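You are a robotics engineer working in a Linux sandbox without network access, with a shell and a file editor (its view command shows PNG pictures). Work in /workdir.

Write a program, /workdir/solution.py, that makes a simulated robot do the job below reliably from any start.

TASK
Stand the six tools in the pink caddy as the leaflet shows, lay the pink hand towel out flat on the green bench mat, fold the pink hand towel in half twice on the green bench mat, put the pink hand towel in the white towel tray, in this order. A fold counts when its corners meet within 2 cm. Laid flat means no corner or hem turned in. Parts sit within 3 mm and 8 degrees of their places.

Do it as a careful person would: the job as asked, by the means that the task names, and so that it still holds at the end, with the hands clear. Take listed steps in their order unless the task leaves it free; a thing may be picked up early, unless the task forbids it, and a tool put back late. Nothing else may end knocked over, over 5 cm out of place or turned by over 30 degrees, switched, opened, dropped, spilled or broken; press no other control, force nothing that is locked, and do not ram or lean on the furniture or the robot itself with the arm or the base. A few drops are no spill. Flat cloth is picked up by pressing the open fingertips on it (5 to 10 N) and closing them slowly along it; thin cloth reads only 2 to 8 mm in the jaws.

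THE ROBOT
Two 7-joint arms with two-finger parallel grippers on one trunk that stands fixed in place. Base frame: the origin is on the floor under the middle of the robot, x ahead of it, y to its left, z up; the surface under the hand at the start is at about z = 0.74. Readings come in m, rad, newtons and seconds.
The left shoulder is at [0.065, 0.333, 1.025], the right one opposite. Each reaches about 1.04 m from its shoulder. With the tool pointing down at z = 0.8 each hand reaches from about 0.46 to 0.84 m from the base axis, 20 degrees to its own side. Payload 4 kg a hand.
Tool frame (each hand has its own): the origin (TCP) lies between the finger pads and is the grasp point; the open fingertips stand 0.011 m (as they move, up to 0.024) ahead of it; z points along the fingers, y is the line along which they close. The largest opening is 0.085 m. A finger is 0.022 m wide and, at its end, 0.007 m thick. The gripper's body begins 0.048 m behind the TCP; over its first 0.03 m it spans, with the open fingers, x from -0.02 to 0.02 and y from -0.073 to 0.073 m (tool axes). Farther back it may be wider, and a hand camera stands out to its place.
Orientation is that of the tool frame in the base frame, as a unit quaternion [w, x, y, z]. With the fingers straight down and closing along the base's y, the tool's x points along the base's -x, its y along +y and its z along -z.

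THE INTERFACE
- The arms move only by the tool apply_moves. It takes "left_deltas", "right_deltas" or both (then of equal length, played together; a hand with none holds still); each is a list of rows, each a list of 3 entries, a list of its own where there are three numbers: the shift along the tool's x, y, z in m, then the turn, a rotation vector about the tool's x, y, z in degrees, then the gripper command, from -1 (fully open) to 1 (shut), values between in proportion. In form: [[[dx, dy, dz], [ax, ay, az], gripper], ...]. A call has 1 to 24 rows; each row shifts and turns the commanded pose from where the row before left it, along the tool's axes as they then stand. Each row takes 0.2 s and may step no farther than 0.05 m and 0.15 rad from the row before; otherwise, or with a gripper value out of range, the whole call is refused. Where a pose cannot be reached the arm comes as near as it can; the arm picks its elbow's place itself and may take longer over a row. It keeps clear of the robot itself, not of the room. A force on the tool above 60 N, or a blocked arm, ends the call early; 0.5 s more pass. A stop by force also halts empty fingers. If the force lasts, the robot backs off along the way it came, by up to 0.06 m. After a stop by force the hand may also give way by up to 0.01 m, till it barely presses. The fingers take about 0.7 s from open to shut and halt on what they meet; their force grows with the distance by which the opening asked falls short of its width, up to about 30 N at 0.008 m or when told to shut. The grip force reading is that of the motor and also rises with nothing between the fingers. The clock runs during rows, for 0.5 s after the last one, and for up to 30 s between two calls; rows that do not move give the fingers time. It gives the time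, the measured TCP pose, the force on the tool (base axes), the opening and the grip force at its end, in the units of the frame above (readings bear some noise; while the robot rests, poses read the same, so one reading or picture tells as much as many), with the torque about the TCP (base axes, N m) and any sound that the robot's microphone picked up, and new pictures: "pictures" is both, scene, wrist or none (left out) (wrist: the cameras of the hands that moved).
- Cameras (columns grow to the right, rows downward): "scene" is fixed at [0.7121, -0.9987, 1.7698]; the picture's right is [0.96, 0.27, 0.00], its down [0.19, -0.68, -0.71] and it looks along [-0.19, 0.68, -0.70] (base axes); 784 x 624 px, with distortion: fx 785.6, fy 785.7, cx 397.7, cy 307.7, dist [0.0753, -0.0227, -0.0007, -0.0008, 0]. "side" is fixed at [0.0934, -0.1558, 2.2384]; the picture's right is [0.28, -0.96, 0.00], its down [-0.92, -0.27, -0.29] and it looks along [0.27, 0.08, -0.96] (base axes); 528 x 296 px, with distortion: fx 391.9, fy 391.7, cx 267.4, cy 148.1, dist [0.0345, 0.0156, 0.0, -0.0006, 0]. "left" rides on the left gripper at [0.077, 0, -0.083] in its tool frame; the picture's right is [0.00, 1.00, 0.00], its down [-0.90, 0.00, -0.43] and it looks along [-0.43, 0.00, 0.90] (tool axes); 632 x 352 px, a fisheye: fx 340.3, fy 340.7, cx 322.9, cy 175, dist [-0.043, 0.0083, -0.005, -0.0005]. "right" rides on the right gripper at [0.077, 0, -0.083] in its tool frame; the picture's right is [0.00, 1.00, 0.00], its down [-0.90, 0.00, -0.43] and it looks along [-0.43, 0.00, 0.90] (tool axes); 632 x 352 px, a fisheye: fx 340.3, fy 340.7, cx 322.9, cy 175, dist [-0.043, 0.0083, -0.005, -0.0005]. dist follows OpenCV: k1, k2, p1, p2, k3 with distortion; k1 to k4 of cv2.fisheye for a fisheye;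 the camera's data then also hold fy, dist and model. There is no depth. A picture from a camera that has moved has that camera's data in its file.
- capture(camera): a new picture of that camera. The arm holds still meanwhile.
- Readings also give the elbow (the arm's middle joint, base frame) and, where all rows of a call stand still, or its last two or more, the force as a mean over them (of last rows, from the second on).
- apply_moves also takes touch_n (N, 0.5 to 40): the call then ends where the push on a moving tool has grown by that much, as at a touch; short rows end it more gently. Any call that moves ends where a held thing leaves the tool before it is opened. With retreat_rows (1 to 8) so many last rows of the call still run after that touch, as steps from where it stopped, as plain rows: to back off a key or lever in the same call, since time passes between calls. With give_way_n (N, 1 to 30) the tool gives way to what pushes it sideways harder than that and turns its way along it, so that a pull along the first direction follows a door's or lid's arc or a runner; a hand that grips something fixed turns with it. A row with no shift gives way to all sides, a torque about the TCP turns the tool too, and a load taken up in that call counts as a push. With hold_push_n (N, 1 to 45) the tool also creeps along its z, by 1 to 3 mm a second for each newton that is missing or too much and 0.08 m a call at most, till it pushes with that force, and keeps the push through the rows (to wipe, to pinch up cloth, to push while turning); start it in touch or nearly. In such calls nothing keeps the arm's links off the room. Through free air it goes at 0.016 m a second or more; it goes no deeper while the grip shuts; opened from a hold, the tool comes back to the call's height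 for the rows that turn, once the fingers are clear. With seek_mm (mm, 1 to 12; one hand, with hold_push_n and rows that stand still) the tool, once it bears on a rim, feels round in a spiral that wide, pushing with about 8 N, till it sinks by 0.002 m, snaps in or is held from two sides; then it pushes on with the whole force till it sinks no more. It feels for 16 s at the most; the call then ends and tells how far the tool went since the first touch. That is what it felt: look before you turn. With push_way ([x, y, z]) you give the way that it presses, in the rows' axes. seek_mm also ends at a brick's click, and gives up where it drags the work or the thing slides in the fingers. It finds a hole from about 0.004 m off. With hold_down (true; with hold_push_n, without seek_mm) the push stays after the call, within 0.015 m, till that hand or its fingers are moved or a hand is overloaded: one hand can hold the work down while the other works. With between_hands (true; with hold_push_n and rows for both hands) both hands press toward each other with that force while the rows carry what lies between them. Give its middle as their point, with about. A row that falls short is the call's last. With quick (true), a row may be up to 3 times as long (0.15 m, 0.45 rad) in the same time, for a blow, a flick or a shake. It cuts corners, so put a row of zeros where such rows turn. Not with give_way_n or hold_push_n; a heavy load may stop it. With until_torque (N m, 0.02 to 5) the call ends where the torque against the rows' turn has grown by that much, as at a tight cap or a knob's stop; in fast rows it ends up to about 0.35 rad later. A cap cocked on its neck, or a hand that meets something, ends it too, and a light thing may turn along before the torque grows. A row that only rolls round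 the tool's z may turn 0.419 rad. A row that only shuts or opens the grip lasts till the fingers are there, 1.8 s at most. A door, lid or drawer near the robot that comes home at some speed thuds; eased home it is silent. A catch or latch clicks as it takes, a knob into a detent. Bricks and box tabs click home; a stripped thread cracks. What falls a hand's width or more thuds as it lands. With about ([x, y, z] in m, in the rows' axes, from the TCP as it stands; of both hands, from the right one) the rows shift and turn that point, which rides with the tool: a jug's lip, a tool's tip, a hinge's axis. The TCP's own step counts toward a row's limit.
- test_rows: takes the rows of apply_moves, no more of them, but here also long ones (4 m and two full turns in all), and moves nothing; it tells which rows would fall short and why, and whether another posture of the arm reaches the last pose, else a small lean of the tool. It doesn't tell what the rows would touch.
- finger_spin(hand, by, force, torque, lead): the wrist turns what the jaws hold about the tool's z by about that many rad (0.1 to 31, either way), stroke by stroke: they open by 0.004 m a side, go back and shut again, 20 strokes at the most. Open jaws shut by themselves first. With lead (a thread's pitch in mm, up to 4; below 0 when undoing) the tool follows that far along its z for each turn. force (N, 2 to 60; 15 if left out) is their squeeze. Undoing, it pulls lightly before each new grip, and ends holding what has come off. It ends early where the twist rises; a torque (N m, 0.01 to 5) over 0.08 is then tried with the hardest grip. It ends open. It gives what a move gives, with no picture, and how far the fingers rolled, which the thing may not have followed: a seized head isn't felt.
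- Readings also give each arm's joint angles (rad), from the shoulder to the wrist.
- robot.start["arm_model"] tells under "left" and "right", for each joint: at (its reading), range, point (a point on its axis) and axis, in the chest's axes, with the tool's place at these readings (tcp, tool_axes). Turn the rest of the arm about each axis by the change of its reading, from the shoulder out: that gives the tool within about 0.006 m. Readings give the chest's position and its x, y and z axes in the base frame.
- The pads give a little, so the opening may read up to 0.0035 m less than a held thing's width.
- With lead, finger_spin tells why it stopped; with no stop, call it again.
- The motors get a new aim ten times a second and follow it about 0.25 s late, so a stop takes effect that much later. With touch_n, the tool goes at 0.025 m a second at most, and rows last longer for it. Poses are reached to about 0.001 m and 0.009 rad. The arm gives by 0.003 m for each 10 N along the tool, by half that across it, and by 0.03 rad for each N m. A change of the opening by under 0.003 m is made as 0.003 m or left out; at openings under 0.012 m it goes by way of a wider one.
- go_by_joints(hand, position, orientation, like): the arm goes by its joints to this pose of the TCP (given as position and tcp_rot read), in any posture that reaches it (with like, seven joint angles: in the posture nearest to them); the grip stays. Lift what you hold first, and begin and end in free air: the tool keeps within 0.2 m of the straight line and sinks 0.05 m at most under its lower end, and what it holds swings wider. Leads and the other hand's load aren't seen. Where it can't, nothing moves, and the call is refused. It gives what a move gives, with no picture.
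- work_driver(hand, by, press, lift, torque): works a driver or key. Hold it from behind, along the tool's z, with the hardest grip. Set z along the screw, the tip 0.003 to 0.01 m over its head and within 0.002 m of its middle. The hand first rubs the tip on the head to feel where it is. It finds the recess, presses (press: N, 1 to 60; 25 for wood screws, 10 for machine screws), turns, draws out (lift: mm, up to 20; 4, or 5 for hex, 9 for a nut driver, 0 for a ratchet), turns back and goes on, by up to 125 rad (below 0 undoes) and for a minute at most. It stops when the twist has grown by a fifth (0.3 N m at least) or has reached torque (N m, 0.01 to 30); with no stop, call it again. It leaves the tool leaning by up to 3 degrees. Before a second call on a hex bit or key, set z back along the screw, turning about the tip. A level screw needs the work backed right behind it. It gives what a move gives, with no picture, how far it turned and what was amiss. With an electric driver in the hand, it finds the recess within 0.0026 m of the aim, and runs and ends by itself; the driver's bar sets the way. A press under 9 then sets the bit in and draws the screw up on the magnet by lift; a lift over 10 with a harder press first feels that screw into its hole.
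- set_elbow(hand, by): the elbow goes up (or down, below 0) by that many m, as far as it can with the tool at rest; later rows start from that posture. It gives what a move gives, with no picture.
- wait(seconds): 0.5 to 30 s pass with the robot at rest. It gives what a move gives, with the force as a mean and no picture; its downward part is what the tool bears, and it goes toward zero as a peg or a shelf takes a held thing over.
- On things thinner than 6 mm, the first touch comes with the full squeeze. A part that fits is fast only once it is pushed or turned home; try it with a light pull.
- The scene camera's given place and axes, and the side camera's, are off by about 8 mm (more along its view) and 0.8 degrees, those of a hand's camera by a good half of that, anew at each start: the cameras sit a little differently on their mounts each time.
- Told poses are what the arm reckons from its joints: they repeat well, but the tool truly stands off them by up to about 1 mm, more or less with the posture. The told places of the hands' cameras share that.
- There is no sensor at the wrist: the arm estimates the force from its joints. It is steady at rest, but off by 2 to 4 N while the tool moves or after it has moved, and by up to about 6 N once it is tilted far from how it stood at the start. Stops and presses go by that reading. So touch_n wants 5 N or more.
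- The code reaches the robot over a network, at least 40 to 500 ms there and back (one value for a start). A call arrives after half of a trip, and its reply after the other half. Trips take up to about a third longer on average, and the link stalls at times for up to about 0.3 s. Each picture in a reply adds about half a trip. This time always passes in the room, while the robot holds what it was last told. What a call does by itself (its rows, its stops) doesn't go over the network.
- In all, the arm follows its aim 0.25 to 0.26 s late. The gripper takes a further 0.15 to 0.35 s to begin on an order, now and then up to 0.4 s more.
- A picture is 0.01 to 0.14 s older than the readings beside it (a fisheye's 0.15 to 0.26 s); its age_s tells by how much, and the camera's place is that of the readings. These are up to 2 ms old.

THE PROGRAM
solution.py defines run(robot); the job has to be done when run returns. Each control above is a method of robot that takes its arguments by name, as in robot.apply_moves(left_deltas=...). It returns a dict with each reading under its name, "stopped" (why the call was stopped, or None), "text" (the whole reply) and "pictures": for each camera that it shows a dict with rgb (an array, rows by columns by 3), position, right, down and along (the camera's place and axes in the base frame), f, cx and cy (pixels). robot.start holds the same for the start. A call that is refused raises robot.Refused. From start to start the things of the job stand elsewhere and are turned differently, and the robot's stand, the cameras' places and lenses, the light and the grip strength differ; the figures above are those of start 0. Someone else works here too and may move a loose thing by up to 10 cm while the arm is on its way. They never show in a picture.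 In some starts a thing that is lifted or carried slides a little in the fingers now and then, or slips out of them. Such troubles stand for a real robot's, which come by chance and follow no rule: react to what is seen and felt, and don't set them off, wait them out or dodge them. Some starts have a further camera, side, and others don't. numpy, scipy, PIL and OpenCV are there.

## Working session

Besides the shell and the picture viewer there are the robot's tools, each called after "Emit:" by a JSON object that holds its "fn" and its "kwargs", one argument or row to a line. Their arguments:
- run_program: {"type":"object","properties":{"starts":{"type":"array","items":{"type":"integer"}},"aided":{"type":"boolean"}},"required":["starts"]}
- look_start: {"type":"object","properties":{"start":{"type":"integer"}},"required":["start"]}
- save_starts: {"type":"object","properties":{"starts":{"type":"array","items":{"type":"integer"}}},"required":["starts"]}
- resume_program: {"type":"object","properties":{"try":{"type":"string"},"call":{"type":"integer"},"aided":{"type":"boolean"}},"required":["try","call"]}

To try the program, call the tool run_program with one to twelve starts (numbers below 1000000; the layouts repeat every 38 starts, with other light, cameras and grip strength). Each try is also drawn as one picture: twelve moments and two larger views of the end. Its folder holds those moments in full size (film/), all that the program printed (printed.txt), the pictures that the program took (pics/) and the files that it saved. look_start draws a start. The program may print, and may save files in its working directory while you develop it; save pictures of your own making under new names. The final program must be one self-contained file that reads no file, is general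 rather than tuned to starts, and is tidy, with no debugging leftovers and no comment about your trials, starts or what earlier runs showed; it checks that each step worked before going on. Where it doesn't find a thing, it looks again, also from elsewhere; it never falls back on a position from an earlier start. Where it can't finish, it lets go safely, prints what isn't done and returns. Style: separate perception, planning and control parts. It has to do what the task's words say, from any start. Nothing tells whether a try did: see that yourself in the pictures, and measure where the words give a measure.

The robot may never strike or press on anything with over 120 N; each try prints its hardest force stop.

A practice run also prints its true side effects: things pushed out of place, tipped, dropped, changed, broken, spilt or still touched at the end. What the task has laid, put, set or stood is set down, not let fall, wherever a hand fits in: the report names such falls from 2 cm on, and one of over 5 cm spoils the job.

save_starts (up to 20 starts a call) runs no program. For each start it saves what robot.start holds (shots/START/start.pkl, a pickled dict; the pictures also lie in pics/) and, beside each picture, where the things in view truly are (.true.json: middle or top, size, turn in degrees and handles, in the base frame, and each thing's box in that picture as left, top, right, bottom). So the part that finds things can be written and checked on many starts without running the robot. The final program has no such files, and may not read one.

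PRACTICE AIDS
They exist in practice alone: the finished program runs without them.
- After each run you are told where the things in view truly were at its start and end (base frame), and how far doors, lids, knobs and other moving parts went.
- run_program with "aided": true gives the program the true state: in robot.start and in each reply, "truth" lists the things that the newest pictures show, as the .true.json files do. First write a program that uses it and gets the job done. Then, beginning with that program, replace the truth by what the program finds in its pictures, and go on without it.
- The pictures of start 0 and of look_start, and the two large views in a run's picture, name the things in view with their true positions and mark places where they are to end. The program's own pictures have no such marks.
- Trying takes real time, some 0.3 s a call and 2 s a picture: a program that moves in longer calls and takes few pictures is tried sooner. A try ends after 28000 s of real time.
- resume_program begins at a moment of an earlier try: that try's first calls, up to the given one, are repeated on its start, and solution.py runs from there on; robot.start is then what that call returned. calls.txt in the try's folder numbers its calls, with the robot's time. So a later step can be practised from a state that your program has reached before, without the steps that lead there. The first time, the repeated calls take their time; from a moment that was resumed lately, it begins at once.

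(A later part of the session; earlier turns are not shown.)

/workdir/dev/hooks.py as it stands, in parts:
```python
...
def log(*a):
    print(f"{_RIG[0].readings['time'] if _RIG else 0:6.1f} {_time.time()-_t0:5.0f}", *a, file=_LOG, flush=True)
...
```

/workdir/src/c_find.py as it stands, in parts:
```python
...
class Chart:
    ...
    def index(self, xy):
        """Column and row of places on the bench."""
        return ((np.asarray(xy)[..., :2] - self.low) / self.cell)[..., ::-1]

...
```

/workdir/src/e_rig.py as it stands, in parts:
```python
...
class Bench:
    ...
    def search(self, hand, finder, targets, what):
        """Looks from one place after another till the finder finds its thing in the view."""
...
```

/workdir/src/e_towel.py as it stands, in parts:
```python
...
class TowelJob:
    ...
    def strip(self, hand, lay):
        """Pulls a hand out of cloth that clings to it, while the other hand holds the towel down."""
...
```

```bash
cd /workdir; for r in 072_start248 072_start247 072_start240 072_start250; do echo == $r; awk '/kind F1/{f=1} f{print} /kind F2|kind L2/{if(f)exit}' runs/$r/log.txt | grep -v "go_by\|capture" | sed 's/e=\[[^]]*\] \[[^]]*\]//g' | cut -c14-250 | grep -v "apply [1-3] \|apply 7  "; done
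```

```text
== 072_start248
CARRY left [0.2527 0.019  0.7665] yaw -89 cost 0.6 right [ 0.2593 -0.2054  0.7671] yaw -90 cost 1.2 way 2.2513906969923743 kind F1
  #87 apply 5  | l [0.2525, 0.0182, 0.8709]  F=[0.5, 2.2, 1.4] w=0.0259 gf=0.0 | r [0.259, -0.2053, 0.8723]  F=[-1.6, -0.2, 0.1] w=0.0259 gf=0.1  
CORNER [ 4.5 -2. ] true [[5.7, -2.6]]
CORNER [2.5 1.5] true [[4.0, -0.3]]
  #90 apply 5  | l [0.2482, 0.0167, 0.7803]  F=[0.8, 2.5, 1.2] w=0.0259 gf=0.0 | r [0.2564, -0.207, 0.7807]  F=[-2.4, 0.2, 0.4] w=0.0259 gf=0.2  
  #91 apply 5 {'touch_n': 10} | l [0.2484, 0.0168, 0.7662]  F=[-0.5, 1.4, 7.9] w=0.0259 gf=0.1 | r [0.2562, -0.2071, 0.7672]  F=[-1.6, -0.6, 7.2] w=0.0259 gf=0.2  
  #92 apply 5 {'hold_push_n': 8} | l [0.2484, 0.0168, 0.7661]  F=[-0.4, 1.6, 8.0] w=0.0259 gf=0.4 | r [0.2561, -0.2071, 0.7671]  F=[-1.2, -0.4, 9.5] w=0.0259 gf=0.0  
  #93 apply 7 {'hold_push_n': 8} | l [0.2494, 0.016, 0.7721]  F=[1.7, -0.8, 8.7] w=0.0032 gf=43.7 | r [0.2554, -0.2054, 0.7739]  F=[-2.3, -0.6, 8.6] w=0.0032 gf=14.0  
  #94 apply 5  | l [0.2482, 0.0175, 0.7768]  F=[1.9, 1.2, 0.6] w=0.0024 gf=44.0 | r [0.2561, -0.205, 0.7781]  F=[-1.6, -1.0, -0.6] w=0.0032 gf=14.0  
TOWEL hang [[249, 35, 753], [246, -225, 743], [596, -232, 743], [592, 46, 747]] sides [260, 350, 278, 343] diag [438, 440] open 0.99 top 0.761
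  #95 apply 16  | l [0.4061, 0.0295, 0.8919]  F=[0.2, 2.4, 0.1] w=0.0024 gf=44.2 | r [0.4215, -0.1957, 0.891]  F=[-1.0, -0.8, -1.8] w=0.0032 gf=14.3  
CORNER [ 3.5 -4.5] true [[1.6, -5.4]]
CORNER [-0.5  5. ] true [[-5.9, 6.4]]
  #98 apply 14  | l [0.5706, 0.039, 0.7843]  F=[0.7, -0.6, 0.9] w=0.0024 gf=44.0 | r [0.583, -0.1889, 0.783]  F=[-2.8, 0.3, -0.2] w=0.0032 gf=14.0  
TOWEL laid [[570, 56, 760], [573, -210, 755], [595, -230, 743], [592, 45, 747]] sides [266, 32, 275, 28] diag [288, 256] open 0.48 top 0.766
  #99 apply 4  | l [0.5703, 0.0391, 0.7835]  F=[0.0, 0.1, 0.9] w=0.0216 gf=0.0 | r [0.5827, -0.1888, 0.7819]  F=[-2.6, 0.4, -0.6] w=0.0213 gf=0.1  
  #103 apply 5  | l [0.5996, 0.1197, 0.9311]  F=[0.0, -0.2, -0.1] w=0.0216 gf=0.0 | r [0.6131, -0.267, 0.9307]  F=[-1.3, -0.6, -1.7] w=0.0213 gf=0.1  
TOWEL look [[586, 55, 751], [611, -213, 762], [594, -230, 743], [592, 45, 747]] sides [269, 31, 275, 12] diag [285, 259] open 0.51 top 0.762
SHEET [[414, 41], [442, -234], [615, -227], [589, 57]] sides [276. 174. 285. 176.] dent 9.8 blunt [ 4.  1. 11.  3.] area 0.493
CARRY right [ 0.5281 -0.2165  0.7632] yaw -174 cost 0.0 way 95.60517377824027 kind F2
== 072_start247
CARRY right [ 0.7327 -0.1833  0.7647] yaw -90 cost 0.0 left [0.7334 0.0569 0.7671] yaw -88 cost 1.2 way 179.9760375538949 kind F1
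  #52 apply 5  | l [0.7333, 0.0566, 0.873]  F=[0.0, 2.1, 0.7] w=0.0255 gf=0.2 | r [0.7324, -0.1831, 0.8695]  F=[0.5, 0.0, 1.1] w=0.0255 gf=0.0  
CORNER [-3.5  1.5] true [[-2.0, 0.7]]
CORNER [-0.5 -0.5] true [[-1.9, -0.4]]
  #55 apply 5  | l [0.7333, 0.0564, 0.781]  F=[-0.9, 0.2, 1.2] w=0.0255 gf=0.0 | r [0.7292, -0.1847, 0.7793]  F=[0.1, -1.2, 2.1] w=0.0255 gf=0.0  
  #56 apply 5 {'touch_n': 10} | l [0.7334, 0.0564, 0.7685]  F=[-1.3, 0.1, 5.5] w=0.026 gf=0.0 | r [0.7296, -0.1843, 0.7662]  F=[-0.2, -0.7, 4.3] w=0.026 gf=0.7  
  #57 apply 5 {'hold_push_n': 8} | l [0.7338, 0.0558, 0.768]  F=[-1.1, 0.9, 8.6] w=0.026 gf=0.9 | r [0.7297, -0.1843, 0.7658]  F=[-0.5, -0.2, 7.4] w=0.026 gf=0.1  
  #58 apply 7 {'hold_push_n': 8} | l [0.7341, 0.0536, 0.7676]  F=[-1.4, 0.8, 7.9] w=0.0023 gf=29.6 | r [0.7311, -0.1832, 0.7708]  F=[0.1, 1.1, 8.8] w=0.0039 gf=30.1  
  #59 apply 5  | l [0.7328, 0.0536, 0.7686]  F=[1.3, -0.2, 3.2] w=0.0021 gf=29.6 | r [0.7302, -0.1841, 0.774]  F=[0.5, 0.3, 3.3] w=0.0029 gf=29.5  
TOWEL hang [[392, 78, 743], [388, -200, 743], [729, -201, 746], [732, 61, 755]] sides [278, 341, 262, 341] diag [438, 432] open 0.98 top 0.756
  #60 apply 16  | l [0.5749, 0.0565, 0.8921]  F=[-1.1, -1.2, -0.6] w=0.0021 gf=29.9 | r [0.5676, -0.178, 0.8909]  F=[0.9, 0.3, 0.4] w=0.0029 gf=29.2  
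CORNER [ 3.5 -4. ] true [[0.2, -4.6]]
CORNER [4.  4.5] true [[0.7, 8.0]]
  #63 apply 14  | l [0.4109, 0.0622, 0.7854]  F=[-1.0, -1.5, 2.4] w=0.0021 gf=29.8 | r [0.4012, -0.1668, 0.7837]  F=[0.5, 0.4, 3.8] w=0.0029 gf=29.9  
TOWEL laid [[387, 76, 744], [386, -190, 743], [401, -185, 753], [411, 77, 776]] sides [266, 19, 263, 40] diag [262, 270] open 0.48 top 0.776
  #64 apply 4  | l [0.4111, 0.0624, 0.7847]  F=[-0.8, 0.0, 1.1] w=0.0213 gf=0.1 | r [0.4012, -0.1669, 0.784]  F=[1.1, -0.5, 1.4] w=0.0208 gf=0.0  
  #67 apply 4  | l [0.3808, 0.0623, 0.8635]  F=[-1.3, 1.5, 0.2] w=0.0213 gf=0.0 | r [0.3715, -0.1669, 0.8629]  F=[-0.7, 0.3, 0.7] w=0.0208 gf=0.1  
  #68 apply 5  | l [0.3813, 0.1428, 0.9311]  F=[-0.8, 1.4, 0.6] w=0.0213 gf=0.1 | r [0.3715, -0.2477, 0.9293]  F=[1.4, 0.7, -0.1] w=0.0208 gf=0.0  
TOWEL look [[388, 77, 743], [390, -192, 743], [379, -178, 746], [376, 91, 743]] sides [269, 18, 269, 18] diag [255, 283] open 0.52 top 0.761
SHEET [[377, -194], [551, -198], [554, 81], [379, 91]] sides [174. 279. 175. 285.] dent 13.6 blunt [17.  4.  1.  5.] area 0.494
VERDICT notfolded 1
CARRY left [0.4153 0.0601 0.7689] yaw -94 cost 0.0 right [ 0.4141 -0.1482  0.7689] yaw -81 cost 0.0 way 180 kind L2
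== 072_start240
CARRY right [0.6902 0.0526 0.7671] yaw -92 cost 1.2 left [0.6918 0.2945 0.7647] yaw -91 cost 0.0 way 179.4895166136129 kind F1
  #81 apply 5  | l [0.6918, 0.294, 0.8705]  F=[-0.1, -1.7, -0.3] w=0.026 gf=0.1 | r [0.6903, 0.0524, 0.8722]  F=[1.4, 0.9, 0.3] w=0.026 gf=0.2  
CORNER [0.5 3.5] true [[2.4, 1.0]]
CORNER [1.5 0. ] true [[0.6, -0.4]]
  #84 apply 5  | l [0.6928, 0.2942, 0.7786]  F=[-0.9, -1.6, -0.7] w=0.026 gf=0.0 | r [0.691, 0.0489, 0.7809]  F=[1.9, 0.5, -0.1] w=0.026 gf=0.0  
  #85 apply 5 {'touch_n': 10} | l [0.6933, 0.2943, 0.7656]  F=[-0.8, -2.4, 4.8] w=0.0264 gf=0.7 | r [0.6913, 0.0491, 0.7676]  F=[-0.2, 1.5, 1.7] w=0.026 gf=0.5  
  #86 apply 5 {'hold_push_n': 8} | l [0.6934, 0.2943, 0.7651]  F=[-1.3, -2.2, 8.7] w=0.0264 gf=1.1 | r [0.6922, 0.0513, 0.7672]  F=[1.1, -1.1, 7.5] w=0.0264 gf=0.6  
  #87 apply 7 {'hold_push_n': 8} | l [0.6951, 0.2951, 0.7673]  F=[-0.1, -0.7, 9.1] w=0.0056 gf=20.7 | r [0.6924, 0.0544, 0.7675]  F=[0.2, -0.1, 8.9] w=0.008 gf=27.6  
  #88 apply 5  | l [0.6937, 0.2953, 0.771]  F=[-0.4, 0.4, 3.4] w=0.0032 gf=31.7 | r [0.6911, 0.0528, 0.7681]  F=[1.2, 1.6, 2.1] w=0.008 gf=27.4  
TOWEL hang [[352, 321, 744], [348, 42, 744], [691, 50, 753], [693, 311, 760]] sides [279, 343, 261, 342] diag [434, 438] open 1.0 top 0.76
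  #89 apply 16  | l [0.5345, 0.3006, 0.8902]  F=[-1.1, -1.8, -1.3] w=0.0024 gf=32.4 | r [0.5299, 0.0571, 0.8901]  F=[3.0, 1.7, 0.0] w=0.008 gf=27.1  
CORNER [7. 2.] true [[3.0, 1.2]]
CORNER [3. 1.] true [[-0.5, 1.6]]
  #92 apply 14  | l [0.3719, 0.3082, 0.7824]  F=[-0.3, 0.2, 1.3] w=0.0024 gf=32.0 | r [0.3566, 0.0654, 0.7814]  F=[1.4, 0.7, 0.7] w=0.008 gf=27.7  
TOWEL laid [[353, 321, 745], [349, 43, 744], [359, 62, 768], [373, 324, 771]] sides [278, 32, 262, 33] diag [260, 283] open 0.52 top 0.771
  #93 apply 4  | l [0.3719, 0.3079, 0.7812]  F=[-0.4, 0.7, -0.8] w=0.0204 gf=0.0 | r [0.3569, 0.0653, 0.7816]  F=[1.4, 0.4, 0.5] w=0.0212 gf=0.1  
  #96 apply 4  | l [0.342, 0.3084, 0.8609]  F=[-0.7, 0.2, -1.1] w=0.0204 gf=0.1 | r [0.3268, 0.0656, 0.8605]  F=[1.1, 0.6, -1.6] w=0.0212 gf=0.0  
  #97 apply 6  | l [0.3412, 0.3888, 0.9311]  F=[0.0, -0.9, -2.6] w=0.0204 gf=0.0 | r [0.3269, -0.0153, 0.9298]  F=[2.1, 1.1, 0.1] w=0.0208 gf=0.1  
TOWEL look [[352, 321, 745], [347, 43, 744], [335, 61, 760], [355, 332, 753]] sides [278, 27, 272, 14] diag [261, 289] open 0.53 top 0.761
SHEET [[330, 46], [510, 43], [532, 320], [354, 335]] sides [181. 278. 178. 290.] dent 11.3 blunt [13.  3.  5.  1.] area 0.512
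CARRY right [0.4167 0.0584 0.7632] yaw 175 cost 0.0 way 85.34461285291124 kind F2
== 072_start250
CARRY left [0.4433 0.0546 0.7647] yaw 87 cost 0.0 right [ 0.4275 -0.1759  0.7647] yaw 87 cost 0.0 way -3.3081972060359752 kind F1
  #49 apply 5  | l [0.4432, 0.0547, 0.8702]  F=[-0.4, -1.0, 0.5] w=0.0259 gf=0.1 | r [0.4274, -0.1756, 0.8692]  F=[-1.4, -1.1, -0.6] w=0.0256 gf=0.1  
CORNER [1.5 0.5] true [[1.1, -1.0]]
CORNER [-2.5  1.5] true [[-4.4, 3.3]]
  #52 apply 5  | l [0.4416, 0.0557, 0.7788]  F=[0.0, -0.6, -0.7] w=0.0259 gf=0.1 | r [0.4299, -0.1776, 0.7781]  F=[-2.4, -0.9, -0.8] w=0.0256 gf=0.0  
  #53 apply 5 {'touch_n': 10} | l [0.442, 0.0548, 0.7651]  F=[-1.6, -0.1, 7.6] w=0.0259 gf=0.4 | r [0.4312, -0.1773, 0.7658]  F=[-3.1, -2.0, 7.0] w=0.0259 gf=1.0  
  #54 apply 5 {'hold_push_n': 8} | l [0.442, 0.0548, 0.7651]  F=[-1.2, -0.2, 7.7] w=0.0259 gf=0.2 | r [0.4313, -0.1773, 0.7657]  F=[-3.0, -1.9, 8.0] w=0.0265 gf=1.0  
  #55 apply 7 {'hold_push_n': 8} | l [0.4419, 0.0551, 0.7683]  F=[-1.4, 0.0, 8.5] w=0.0059 gf=14.5 | r [0.4302, -0.1768, 0.7681]  F=[-3.9, -0.2, 8.9] w=0.0068 gf=15.2  
  #56 apply 5  | l [0.4431, 0.0549, 0.7738]  F=[1.6, -0.6, 2.1] w=0.0032 gf=25.0 | r [0.4304, -0.1776, 0.7739]  F=[-0.5, -0.3, 2.2] w=0.0036 gf=24.7  
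TOWEL hang [[446, 76, 752], [430, -199, 757], [775, -223, 743], [791, 51, 747]] sides [276, 346, 274, 346] diag [445, 439] open 0.99 top 0.757
  #57 apply 17  | l [0.568, 0.0589, 0.8887]  F=[-0.9, -0.5, 2.3] w=0.0029 gf=25.2 | r [0.558, -0.1799, 0.8891]  F=[-1.5, 1.0, -1.6] w=0.0032 gf=24.9  
CORNER [ 6.5 -4. ] true [[4.6, -7.4]]
CORNER [7. 5.] true [[5.4, 9.1]]
  #60 apply 14  | l [0.7362, 0.0549, 0.7822]  F=[-1.2, -1.7, 3.4] w=0.0029 gf=24.9 | r [0.7273, -0.188, 0.7845]  F=[-2.1, 0.0, -0.7] w=0.0032 gf=24.8  
TOWEL laid [[737, 66, 755], [726, -210, 768], [740, -225, 743], [757, 50, 748]] sides [277, 32, 276, 27] diag [291, 263] open 0.52 top 0.769
  #61 apply 4  | l [0.7361, 0.0548, 0.7819]  F=[-0.6, -0.6, 1.3] w=0.0209 gf=0.0 | r [0.7272, -0.1877, 0.7848]  F=[-2.3, -0.6, -0.8] w=0.0212 gf=0.1  
  #64 apply 4  | l [0.747, 0.0576, 0.8611]  F=[-1.9, 0.4, 1.7] w=0.0209 gf=0.2 | r [0.7516, -0.1914, 0.8637]  F=[-1.1, -0.3, -0.7] w=0.0212 gf=0.1  
  #65 apply 6  | l [0.7316, 0.1402, 0.9303]  F=[-1.9, 1.3, 2.0] w=0.0209 gf=0.0 | r [0.7342, -0.275, 0.9305]  F=[-1.2, -0.3, -0.5] w=0.0212 gf=0.0  
TOWEL look [[750, 64, 753], [746, -211, 754], [740, -225, 743], [757, 51, 747]] sides [275, 19, 277, 16] diag [289, 262] open 0.53 top 0.755
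SHEET [[566, -208], [743, -222], [755, 63], [582, 69]] sides [178. 285. 174. 278.] dent 3.4 blunt [2. 5. 4. 2.] area 0.498
CARRY right [ 0.6581 -0.201   0.7632] yaw 177 cost 0.0 way 87.12316081513394 kind F2
```

```bash
cd /workdir; cat > dev/t51.py <<'E'
import sys,re,glob,ast,numpy as np
rows=[]
for f in sorted(sum([glob.glob(f'/workdir/runs/{p}/log.txt') for p in sys.argv[1:]],[])):
    kind='';cur=None
    for l in open(f):
        if 'CARRY' in l:
            way=float(l.split(' way ')[1].split()[0]); kind=l.split()[-1]
            u=np.array([np.cos(np.radians(way)),np.sin(np.radians(way))]); M=np.array([u,[-u[1],u[0]]])
            if kind=='F1': cur=dict(run=f.split('/')[-2],way=round(way),fin=[])
            elif kind in('L1','L2'): cur=None
        if cur is None: continue
        if 'TOWEL' in l:
            c=np.array(ast.literal_eval(re.search(r'\[\[.*?\]\]',l).group()),float); tag=l.split('TOWEL')[1].split()[0]
            if tag=='hang' and kind=='F1': tops=sorted(np.argsort(c[:,:2]@u)[:2],key=lambda i:-c[i,:2]@M[1])
            if tag=='look' and kind=='F1': cur['e']=[(M@(c[t]-c[3-t])[:2]).round() for t in tops]
            if tag=='look' and kind in('F2','S4','L4'): cur['fin'].append(round(max(np.linalg.norm(a[:2]-b[:2]) for a in c for b in c)))
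        if 'SHEET' in l and kind=='F1' and 'e' in cur and 'sheet' not in cur:
            cur['sheet']=l[l.index('sides'):].strip(); cur['dent']=float(l.split('dent')[1].split()[0]); cur['bl']=max(float(x) for x in l.split('blunt [')[1].split(']')[0].split()); rows.append(cur)
for r in sorted(rows,key=lambda r:max(r['dent'],r['bl'])):
    print(r['run'][:12],'%4d'%r['way'],' '.join('%+3d,%+3d'%tuple(e) for e in r['e']),r['sheet'],r['fin'])
E
timeout 100 python dev/t51.py '067_*' '068_*' '069_*' '070_*' '072_*'
```

```text
068_start118   -2  -3, +8  +5, +7 sides [175. 283. 177. 278.] dent 2.6 blunt [1. 4. 4. 3.] area 0.495 [18, 17, 18, 80]
068_start118   -2  -2,+15  -7,+11 sides [175. 286. 172. 279.] dent 2.6 blunt [2. 4. 3. 2.] area 0.493 [17, 17]
068_start141   -1  -1, +4  +4, +6 sides [278. 177. 281. 176.] dent 2.1 blunt [3. 1. 3. 4.] area 0.497 [17, 16, 17]
069_start168    1  -3, +9  +1,+13 sides [280. 176. 284. 174.] dent 2.6 blunt [2. 2. 3. 4.] area 0.498 [18, 17, 20]
067_start76    0  -7,+11  +5,+13 sides [277. 178. 288. 176.] dent 4.0 blunt [1. 1. 5. 5.] area 0.504 [20, 21, 21, 20]
068_start140   -1  -3, +5  +1, +7 sides [277. 176. 282. 177.] dent 3.4 blunt [2. 1. 3. 5.] area 0.497 [15, 16, 14]
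069_start170    3  -5, +6  +6, +8 sides [278. 176. 282. 177.] dent 3.6 blunt [2. 2. 4. 5.] area 0.496 [15, 14, 20]
070_start216    2  -8, +6  +2,+11 sides [276. 175. 287. 176.] dent 3.6 blunt [2. 1. 4. 5.] area 0.498 [14, 15, 14]
072_start232   -1  -4, +9  +5,+10 sides [177. 285. 176. 280.] dent 3.0 blunt [2. 5. 4. 2.] area 0.504 [14, 15, 13]
072_start247   -2  -3, +8  +5,+17 sides [280. 177. 284. 173.] dent 3.7 blunt [2. 4. 5. 1.] area 0.497 [10, 10, 15]
072_start250   -3  -8,+13  +5,+14 sides [178. 285. 174. 278.] dent 3.4 blunt [2. 5. 4. 2.] area 0.498 [16, 15, 12]
067_start79    0  -9,+10  +4,+11 sides [280. 176. 285. 176.] dent 5.1 blunt [2. 2. 4. 6.] area 0.501 [17, 19, 25, 28]
067_start83    0  -4, +7  +5, +9 sides [278. 179. 285. 175.] dent 3.8 blunt [3. 2. 6. 3.] area 0.502 [13, 13, 19, 23]
067_start84 -180  +1,-12  -7, -9 sides [178. 279. 175. 286.] dent 3.9 blunt [6. 3. 2. 4.] area 0.502 [11, 11, 13, 11]
068_start121   -1  -4, +7  +1, +8 sides [176. 282. 176. 277.] dent 3.9 blunt [0. 4. 6. 2.] area 0.495 [284, 17, 18, 15]
069_start152    0  -6, +7  +6, +8 sides [278. 178. 284. 176.] dent 3.5 blunt [2. 1. 6. 4.] area 0.501 [17, 17, 15]
069_start153    0  -8, +6  +4, +9 sides [278. 176. 282. 177.] dent 4.2 blunt [2. 1. 5. 6.] area 0.499 [283, 283, 283, 283, 283, 283, 283, 283, 283, 283, 283, 283, 283, 283, 283, 283, 283, 283, 283, 13, 14, 13]
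069_start160  178  +2,-13  -6,-10 sides [178. 277. 171. 288.] dent 3.8 blunt [5. 4. 0. 6.] area 0.496 [12, 12, 13]
069_start161    0  -5,+12  +6, +9 sides [176. 283. 175. 278.] dent 4.5 blunt [0. 6. 6. 2.] area 0.496 [12, 12, 14]
070_start210  179  -2,-12  -8,-10 sides [176. 281. 173. 284.] dent 5.1 blunt [4. 2. 2. 6.] area 0.496 [13, 13, 14]
070_start212   -3 -10,+11  +7,+14 sides [178. 284. 175. 279.] dent 4.3 blunt [2. 6. 5. 3.] area 0.501 [16, 15, 14]
072_start228    0  -7,+14  +8,+14 sides [278. 178. 287. 176.] dent 3.8 blunt [2. 1. 6. 4.] area 0.504 [15, 15, 14]
067_start100    1  +9, -8 -10, -6 sides [174. 279. 179. 285.] dent 5.6 blunt [2. 5. 7. 3.] area 0.502 [13, 17, 17, 11]
067_start77    3  -9, +9  +3,+11 sides [279. 178. 283. 175.] dent 5.2 blunt [2. 1. 6. 7.] area 0.499 [19]
067_start90  180  -3,-11  -8, -9 sides [175. 279. 174. 287.] dent 4.8 blunt [2. 2. 2. 7.] area 0.498 [19, 19, 17, 15]
067_start95 -179  +4, -9  -8, -5 sides [177. 279. 173. 285.] dent 5.2 blunt [7. 3. 2. 6.] area 0.497 [11, 11, 15, 15]
068_start119   -1  +9, -9  -4, -8 sides [174. 285. 180. 279.] dent 5.6 blunt [3. 3. 7. 5.] area 0.501 [15, 15, 15]
068_start126  179  -1, -9  -6, -7 sides [177. 277. 176. 285.] dent 5.0 blunt [7. 3. 3. 3.] area 0.499 [14, 13, 19, 441]
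068_start126 -180 +21, -9  -4, -8 sides [176. 274. 178. 279.] dent 5.4 blunt [7. 1. 3. 1.] area 0.493 [30, 28, 27]
068_start129    0  -9, +7 +14,+12 sides [278. 175. 278. 175.] dent 4.6 blunt [3. 2. 7. 4.] area 0.490 [16, 15, 17]
068_start137   -1 -11, +6  +4, +7 sides [280. 175. 277. 173.] dent 4.7 blunt [3. 2. 4. 7.] area 0.488 [17, 17, 18]
069_start154   -1  -4, +9  +5,+10 sides [179. 284. 175. 277.] dent 4.5 blunt [2. 7. 3. 2.] area 0.500 [11, 10, 9]
069_start158    0  -3, +7  +7,+11 sides [278. 177. 281. 176.] dent 4.8 blunt [2. 3. 7. 3.] area 0.498 [10, 10, 13]
069_start163   -2  -4, +9  +3,+15 sides [179. 287. 174. 279.] dent 5.6 blunt [3. 7. 2. 3.] area 0.502 [16, 16, 14]
069_start169    1 -13, +7  +2,+11 sides [279. 177. 282. 174.] dent 4.5 blunt [2. 2. 4. 7.] area 0.495 [15, 14, 12]
070_start194    0  -5,+10  +6,+14 sides [279. 177. 291. 175.] dent 5.4 blunt [2. 2. 7. 7.] area 0.505 [27, 442]
070_start194    1  -8,+15  +3,+14 sides [280. 176. 286. 173.] dent 6.1 blunt [1. 1. 4. 7.] area 0.497 [18]
070_start209 -179  -2,-16  -4, -8 sides [287. 174. 279. 173.] dent 4.7 blunt [7. 6. 3. 2.] area 0.496 [11, 11, 18]
070_start215 -180  -4,-12  -8, -9 sides [172. 279. 174. 287.] dent 5.0 blunt [5. 1. 1. 7.] area 0.493 [16, 16, 21]
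072_start249    0  +1, +6  +6, +9 sides [177. 283. 176. 278.] dent 4.9 blunt [2. 7. 1. 3.] area 0.498 [13, 12, 13]
072_start254    2 -10, +3  +5,+13 sides [275. 177. 285. 176.] dent 4.7 blunt [2. 1. 6. 7.] area 0.497 [12, 11, 15]
067_start96 -179  +1,-13  -4, -7 sides [179. 278. 174. 286.] dent 5.8 blunt [8. 3. 1. 2.] area 0.502 [11, 11, 14, 17]
068_start138    0  +5, -9  -5, -7 sides [176. 283. 179. 280.] dent 4.9 blunt [3. 4. 8. 3.] area 0.503 [12, 15, 11]
069_start166    0 -12, +7  +6,+11 sides [276. 177. 281. 174.] dent 5.8 blunt [3. 1. 7. 8.] area 0.491 [13, 14, 20]
070_start211  179  -2,-12  -9, -7 sides [282. 175. 280. 175.] dent 5.4 blunt [8. 2. 2. 2.] area 0.495 [14, 13, 13]
067_start103    0  -3, +6 +16,+13 sides [278. 177. 278. 177.] dent 7.3 blunt [3. 1. 9. 2.] area 0.496 [16, 16, 15, 24]
070_start214    1  +5,-12 -11, -9 sides [278. 176. 287. 176.] dent 6.0 blunt [2. 1. 9. 4.] area 0.502 [14, 17, 13]
070_start217    0  -9, +8  +5,+12 sides [276. 179. 286. 174.] dent 6.8 blunt [1. 1. 7. 9.] area 0.497 [15, 14, 15]
072_start253    0  -6, +9 +10,+13 sides [278. 179. 287. 176.] dent 6.2 blunt [2. 2. 9. 4.] area 0.504 [14, 12, 13]
070_start214   -1 +10,-11  -1, -4 sides [172. 285. 180. 281.] dent 8.4 blunt [ 3.  6. 10.  5.] area 0.499 [18, 441]
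070_start202  179  -3,-12 -11,-10 sides [176. 278. 175. 287.] dent 8.2 blunt [ 2.  2.  1. 11.] area 0.500 [16, 15, 15]
072_start248    2  -6,+10 +18,+16 sides [276. 174. 285. 176.] dent 9.8 blunt [ 4.  1. 11.  3.] area 0.493 [26, 25, 17]
072_start252    1 +11,-12  -2,-12 sides [174. 288. 181. 279.] dent 8.8 blunt [ 3.  2. 11.  4.] area 0.505 [12, 13, 14]
069_start168  179 +21,-12  +6, -4 sides [181. 282. 174. 280.] dent 11.2 blunt [11.  0.  3.  4.] area 0.500 [17, 439]
069_start163   -3  -8, +7 +18,+15 sides [277. 176. 282. 176.] dent 9.0 blunt [ 4.  1. 12.  5.] area 0.496 [24, 209]
067_start81   -1 +36,-10 +35, -6 sides [282. 192. 286. 189.] dent 11.7 blunt [ 3.  2.  3. 13.] area 0.540 []
072_start240  179 +12,-18  -3,-11 sides [181. 278. 178. 290.] dent 11.3 blunt [13.  3.  5.  1.] area 0.512 [37, 448]
072_start247  180 +11,-14 +12,-14 sides [174. 279. 175. 285.] dent 13.6 blunt [17.  4.  1.  5.] area 0.494 []
```

```bash
cd /workdir; cat > dev/t52.py <<'E'
import sys,re,glob,ast,numpy as np
rows=[]
for f in sorted(sum([glob.glob(f'/workdir/runs/{p}/log.txt') for p in sys.argv[1:]],[])):
    kind='';cur=None;f1=None
    for l in open(f):
        if 'CARRY' in l:
            way=float(l.split(' way ')[1].split()[0]); kind=l.split()[-1]
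            u=np.array([np.cos(np.radians(way)),np.sin(np.radians(way))]); M=np.array([u,[-u[1],u[0]]])
            if kind=='F2': cur=dict(run=f.split('/')[-2],way=round(way),fin=[],est=[],f1=f1)
            elif kind in('L1','L2'): cur=None
        if 'SHEET' in l and kind=='F1': f1=float(l.split('dent')[1].split()[0])
        if cur is None: continue
        if 'TOWEL' in l:
            c=np.array(ast.literal_eval(re.search(r'\[\[.*?\]\]',l).group()),float); tag=l.split('TOWEL')[1].split()[0]
            if tag=='look':
                cur['fin'].append(round(max(np.linalg.norm(a[:2]-b[:2]) for a in c for b in c)))
                if kind=='F2': cur['ptp']=np.ptp(c[:,:2]@M.T,axis=0).round()
        if 'VERDICT est' in l: cur['est'].append(int(l.split('est')[1]))
        if 'SHEET' in l and kind=='F2' and 'sheet' not in cur:
            cur['sheet']=l[l.index('sides'):].strip(); cur['dent']=float(l.split('dent')[1].split()[0]); cur['bl']=max(float(x) for x in l.split('blunt [')[1].split(']')[0].split()); rows.append(cur)
            cur['sides']=sorted(float(x) for x in l.split('sides [')[1].split(']')[0].split())
for r in sorted(rows,key=lambda r:r['fin'][0]):
    print(r['run'][:12],'f1 %4.1f'%r['f1'],r['ptp'],[int(x) for x in r['sides']],'dent',r['dent'],'bl',r['bl'],r['fin'][:4],'est',r['est'][:5])
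E
timeout 100 python dev/t52.py '067_*' '068_*' '069_*' '070_*' '072_*'
```

```text
069_start158 f1  4.8 [ 9. 10.] [136, 149, 171, 183] dent 5.2 bl 6.0 [10, 10, 13] est [10, 11, 9]
072_start247 f1  3.7 [10.  7.] [138, 140, 172, 180] dent 3.5 bl 5.0 [10, 10, 15] est [1, 6, 11]
067_start84 f1  3.9 [9. 9.] [137, 138, 187, 188] dent 10.4 bl 14.0 [11, 11, 13, 11] est [0, 6, 6]
067_start95 f1  5.2 [ 6. 11.] [136, 141, 178, 181] dent 4.9 bl 7.0 [11, 11, 15, 15] est [0, 0, 0]
067_start96 f1  5.8 [ 8. 10.] [136, 145, 187, 189] dent 10.9 bl 15.0 [11, 11, 14, 17] est [6, 6, 7]
069_start154 f1  4.5 [10.  8.] [142, 143, 173, 183] dent 6.0 bl 7.0 [11, 10, 9] est [6, 7, 7]
070_start209 f1  4.7 [10.  7.] [139, 141, 176, 183] dent 4.1 bl 6.0 [11, 11, 18] est [6, 6, 15]
068_start138 f1  4.9 [11. 11.] [138, 149, 174, 178] dent 4.0 bl 7.0 [12, 15, 11] est [11, 14, 9]
069_start160 f1  3.8 [11.  7.] [141, 143, 174, 182] dent 4.0 bl 6.0 [12, 12, 13] est [6, 8, 6]
069_start161 f1  4.5 [12.  5.] [139, 142, 175, 176] dent 6.2 bl 8.0 [12, 12, 14] est [6, 6, 9]
072_start252 f1  8.8 [12.  7.] [140, 145, 175, 181] dent 4.6 bl 7.0 [12, 13, 14] est [10, 9, 6]
072_start254 f1  4.7 [10. 10.] [136, 148, 173, 175] dent 4.1 bl 6.0 [12, 11, 15] est [10, 14, 8]
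067_start100 f1  5.6 [9. 9.] [140, 147, 173, 176] dent 3.1 bl 5.0 [13, 17, 17, 11] est [10, 8, 7]
067_start83 f1  3.8 [12. 11.] [134, 149, 180, 185] dent 9.3 bl 13.0 [13, 13, 19, 23] est [11, 12, 15]
069_start153 f1  4.2 [13.  8.] [137, 152, 175, 179] dent 6.1 bl 7.0 [13, 14, 13] est [13, 13, 9]
069_start166 f1  5.8 [13. 10.] [137, 150, 174, 174] dent 5.4 bl 8.0 [13, 14, 20] est [14, 13, 18]
070_start210 f1  5.1 [10. 10.] [139, 147, 178, 182] dent 8.7 bl 11.0 [13, 13, 14] est [9, 13, 6]
072_start249 f1  4.9 [12.  4.] [132, 149, 177, 178] dent 4.0 bl 6.0 [13, 12, 13] est [10, 17]
068_start126 f1  5.0 [11. 11.] [135, 148, 175, 182] dent 4.9 bl 7.0 [14, 13, 19, 441] est [11, 12, 21, 21]
070_start211 f1  5.4 [11. 10.] [142, 143, 179, 181] dent 6.9 bl 9.0 [14, 13, 13] est [8, 8, 11]
070_start214 f1  6.0 [11. 12.] [139, 149, 173, 179] dent 7.6 bl 10.0 [14, 17, 13] est [11, 13, 8]
070_start216 f1  3.6 [14.  6.] [136, 150, 174, 176] dent 4.3 bl 7.0 [14, 15, 14] est [14, 15, 11]
072_start232 f1  3.0 [14.  5.] [136, 143, 177, 177] dent 4.2 bl 6.0 [14, 15, 13] est [9, 7, 9]
072_start253 f1  6.2 [11. 14.] [134, 151, 173, 178] dent 4.6 bl 7.0 [14, 12, 13] est [12, 17]
068_start119 f1  5.6 [13. 11.] [140, 147, 175, 180] dent 6.5 bl 8.0 [15, 15, 15] est [9, 10, 14]
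068_start140 f1  3.4 [15.  8.] [137, 153, 175, 175] dent 5.1 bl 8.0 [15, 16, 14] est [15, 14, 10]
069_start169 f1  4.5 [12. 13.] [136, 149, 170, 180] dent 4.6 bl 7.0 [15, 14, 12] est [12, 11, 12]
069_start170 f1  3.6 [15.  5.] [137, 151, 175, 178] dent 5.2 bl 7.0 [15, 14, 20] est [14, 15, 16]
070_start217 f1  6.8 [14.  7.] [136, 150, 176, 178] dent 4.1 bl 6.0 [15, 14, 15] est [13, 15, 8]
072_start228 f1  3.8 [13.  7.] [137, 142, 175, 176] dent 3.5 bl 5.0 [15, 15, 14] est [6, 6, 8]
067_start103 f1  7.3 [10. 12.] [132, 150, 180, 186] dent 8.7 bl 12.0 [16, 16, 15, 24] est [14, 14, 15]
068_start129 f1  4.6 [13. 14.] [134, 147, 174, 175] dent 4.5 bl 6.0 [16, 15, 17] est [14, 13, 13]
069_start163 f1  5.6 [13. 10.] [136, 149, 173, 178] dent 2.9 bl 5.0 [16, 16, 14] est [13, 14, 10]
070_start202 f1  8.2 [10. 12.] [139, 149, 177, 179] dent 9.3 bl 13.0 [16, 15, 15] est [12, 14, 11]
070_start212 f1  4.3 [13. 12.] [139, 144, 174, 178] dent 3.0 bl 5.0 [16, 15, 14] est [6, 10, 9]
070_start215 f1  5.0 [14.  8.] [139, 140, 180, 185] dent 9.7 bl 12.0 [16, 16, 21] est [7, 7, 15]
072_start250 f1  3.4 [14.  8.] [138, 151, 173, 179] dent 4.3 bl 6.0 [16, 15, 12] est [13, 12, 11]
067_start79 f1  5.1 [12. 14.] [135, 145, 183, 184] dent 8.9 bl 12.0 [17, 19, 25, 28] est [7, 10, 15]
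068_start118 f1  2.6 [14.  9.] [138, 149, 175, 175] dent 4.9 bl 8.0 [17, 17] est [13, 13]
068_start121 f1  3.9 [17.  5.] [135, 150, 177, 177] dent 4.5 bl 7.0 [17, 18, 15] est [14, 16, 15]
068_start137 f1  4.7 [16.  9.] [136, 152, 171, 177] dent 4.0 bl 6.0 [17, 17, 18] est [14, 15, 15]
068_start141 f1  2.1 [16.  6.] [138, 151, 174, 177] dent 3.7 bl 6.0 [17, 16, 17] est [14, 13, 14]
069_start152 f1  3.5 [16. 11.] [134, 154, 173, 176] dent 3.9 bl 5.0 [17, 17, 15] est [17, 17, 14]
069_start168 f1 11.2 [16. 13.] [139, 145, 171, 179] dent 6.6 bl 9.0 [17, 439] est [14]
068_start118 f1  2.6 [16. 10.] [137, 146, 173, 175] dent 2.5 bl 4.0 [18, 17, 18, 80] est [13, 12]
069_start168 f1  2.6 [18.  2.] [136, 143, 174, 180] dent 3.4 bl 4.0 [18, 17, 20] est [11, 12, 20]
070_start194 f1  6.1 [16.  8.] [137, 145, 171, 180] dent 5.8 bl 7.0 [18] est [13]
070_start214 f1  8.4 [18.  6.] [140, 149, 173, 174] dent 4.7 bl 7.0 [18, 441] est [17]
067_start77 f1  5.2 [10. 18.] [138, 146, 184, 190] dent 14.8 bl 18.0 [19] est []
067_start90 f1  4.8 [11. 15.] [139, 141, 184, 187] dent 8.7 bl 12.0 [19, 19, 17, 15] est [6, 8, 7]
067_start76 f1  4.0 [15. 16.] [137, 143, 180, 185] dent 8.7 bl 11.0 [20, 21, 21, 20] est [7, 8, 7]
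069_start163 f1  9.0 [14. 24.] [136, 148, 173, 180] dent 5.1 bl 8.0 [24, 209] est [11]
072_start248 f1  9.8 [15. 24.] [133, 149, 175, 177] dent 5.0 bl 8.0 [26, 25, 17] est [12, 13, 6]
070_start194 f1  5.4 [22. 20.] [140, 152, 173, 175] dent 4.2 bl 6.0 [27, 442] est [21]
068_start126 f1  5.4 [22. 29.] [133, 149, 176, 182] dent 5.7 bl 9.0 [30, 28, 27] est [16, 16, 17]
072_start240 f1 11.3 [25. 32.] [137, 148, 175, 178] dent 4.8 bl 6.0 [37, 448] est [47]
069_start153 f1  4.2 [283.   9.] [176, 178, 278, 281] dent 4.0 bl 6.0 [283] est []
069_start153 f1  4.2 [283.  10.] [176, 178, 278, 281] dent 3.9 bl 7.0 [283] est []
069_start153 f1  4.2 [283.  10.] [176, 176, 278, 281] dent 4.1 bl 6.0 [283] est []
069_start153 f1  4.2 [283.   9.] [176, 176, 278, 281] dent 4.0 bl 6.0 [283] est []
069_start153 f1  4.2 [283.   9.] [176, 177, 279, 281] dent 4.4 bl 6.0 [283] est []
069_start153 f1  4.2 [283.   9.] [176, 177, 279, 280] dent 4.2 bl 6.0 [283] est []
069_start153 f1  4.2 [283.   9.] [176, 177, 278, 281] dent 3.9 bl 6.0 [283] est []
069_start153 f1  4.2 [283.   9.] [176, 177, 279, 281] dent 3.6 bl 6.0 [283] est []
069_start153 f1  4.2 [283.   9.] [177, 177, 279, 282] dent 4.4 bl 7.0 [283] est []
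069_start153 f1  4.2 [283.   9.] [175, 178, 278, 281] dent 3.9 bl 6.0 [283] est []
069_start153 f1  4.2 [283.  10.] [176, 177, 278, 280] dent 4.3 bl 6.0 [283] est []
069_start153 f1  4.2 [283.  10.] [176, 177, 278, 281] dent 3.6 bl 6.0 [283] est []
069_start153 f1  4.2 [283.  10.] [175, 177, 278, 281] dent 3.9 bl 6.0 [283] est []
069_start153 f1  4.2 [283.   9.] [177, 177, 278, 282] dent 4.6 bl 7.0 [283] est []
069_start153 f1  4.2 [283.   9.] [176, 177, 278, 281] dent 3.8 bl 6.0 [283] est []
069_start153 f1  4.2 [283.   9.] [175, 178, 279, 281] dent 3.7 bl 6.0 [283] est []
069_start153 f1  4.2 [283.   9.] [176, 178, 278, 282] dent 4.0 bl 6.0 [283] est []
069_start153 f1  4.2 [283.  10.] [176, 177, 278, 281] dent 4.0 bl 6.0 [283] est []
069_start153 f1  4.2 [283.  10.] [176, 178, 278, 282] dent 4.5 bl 7.0 [283] est []
068_start121 f1  3.9 [284.   6.] [176, 176, 276, 281] dent 3.5 bl 5.0 [284] est []
```

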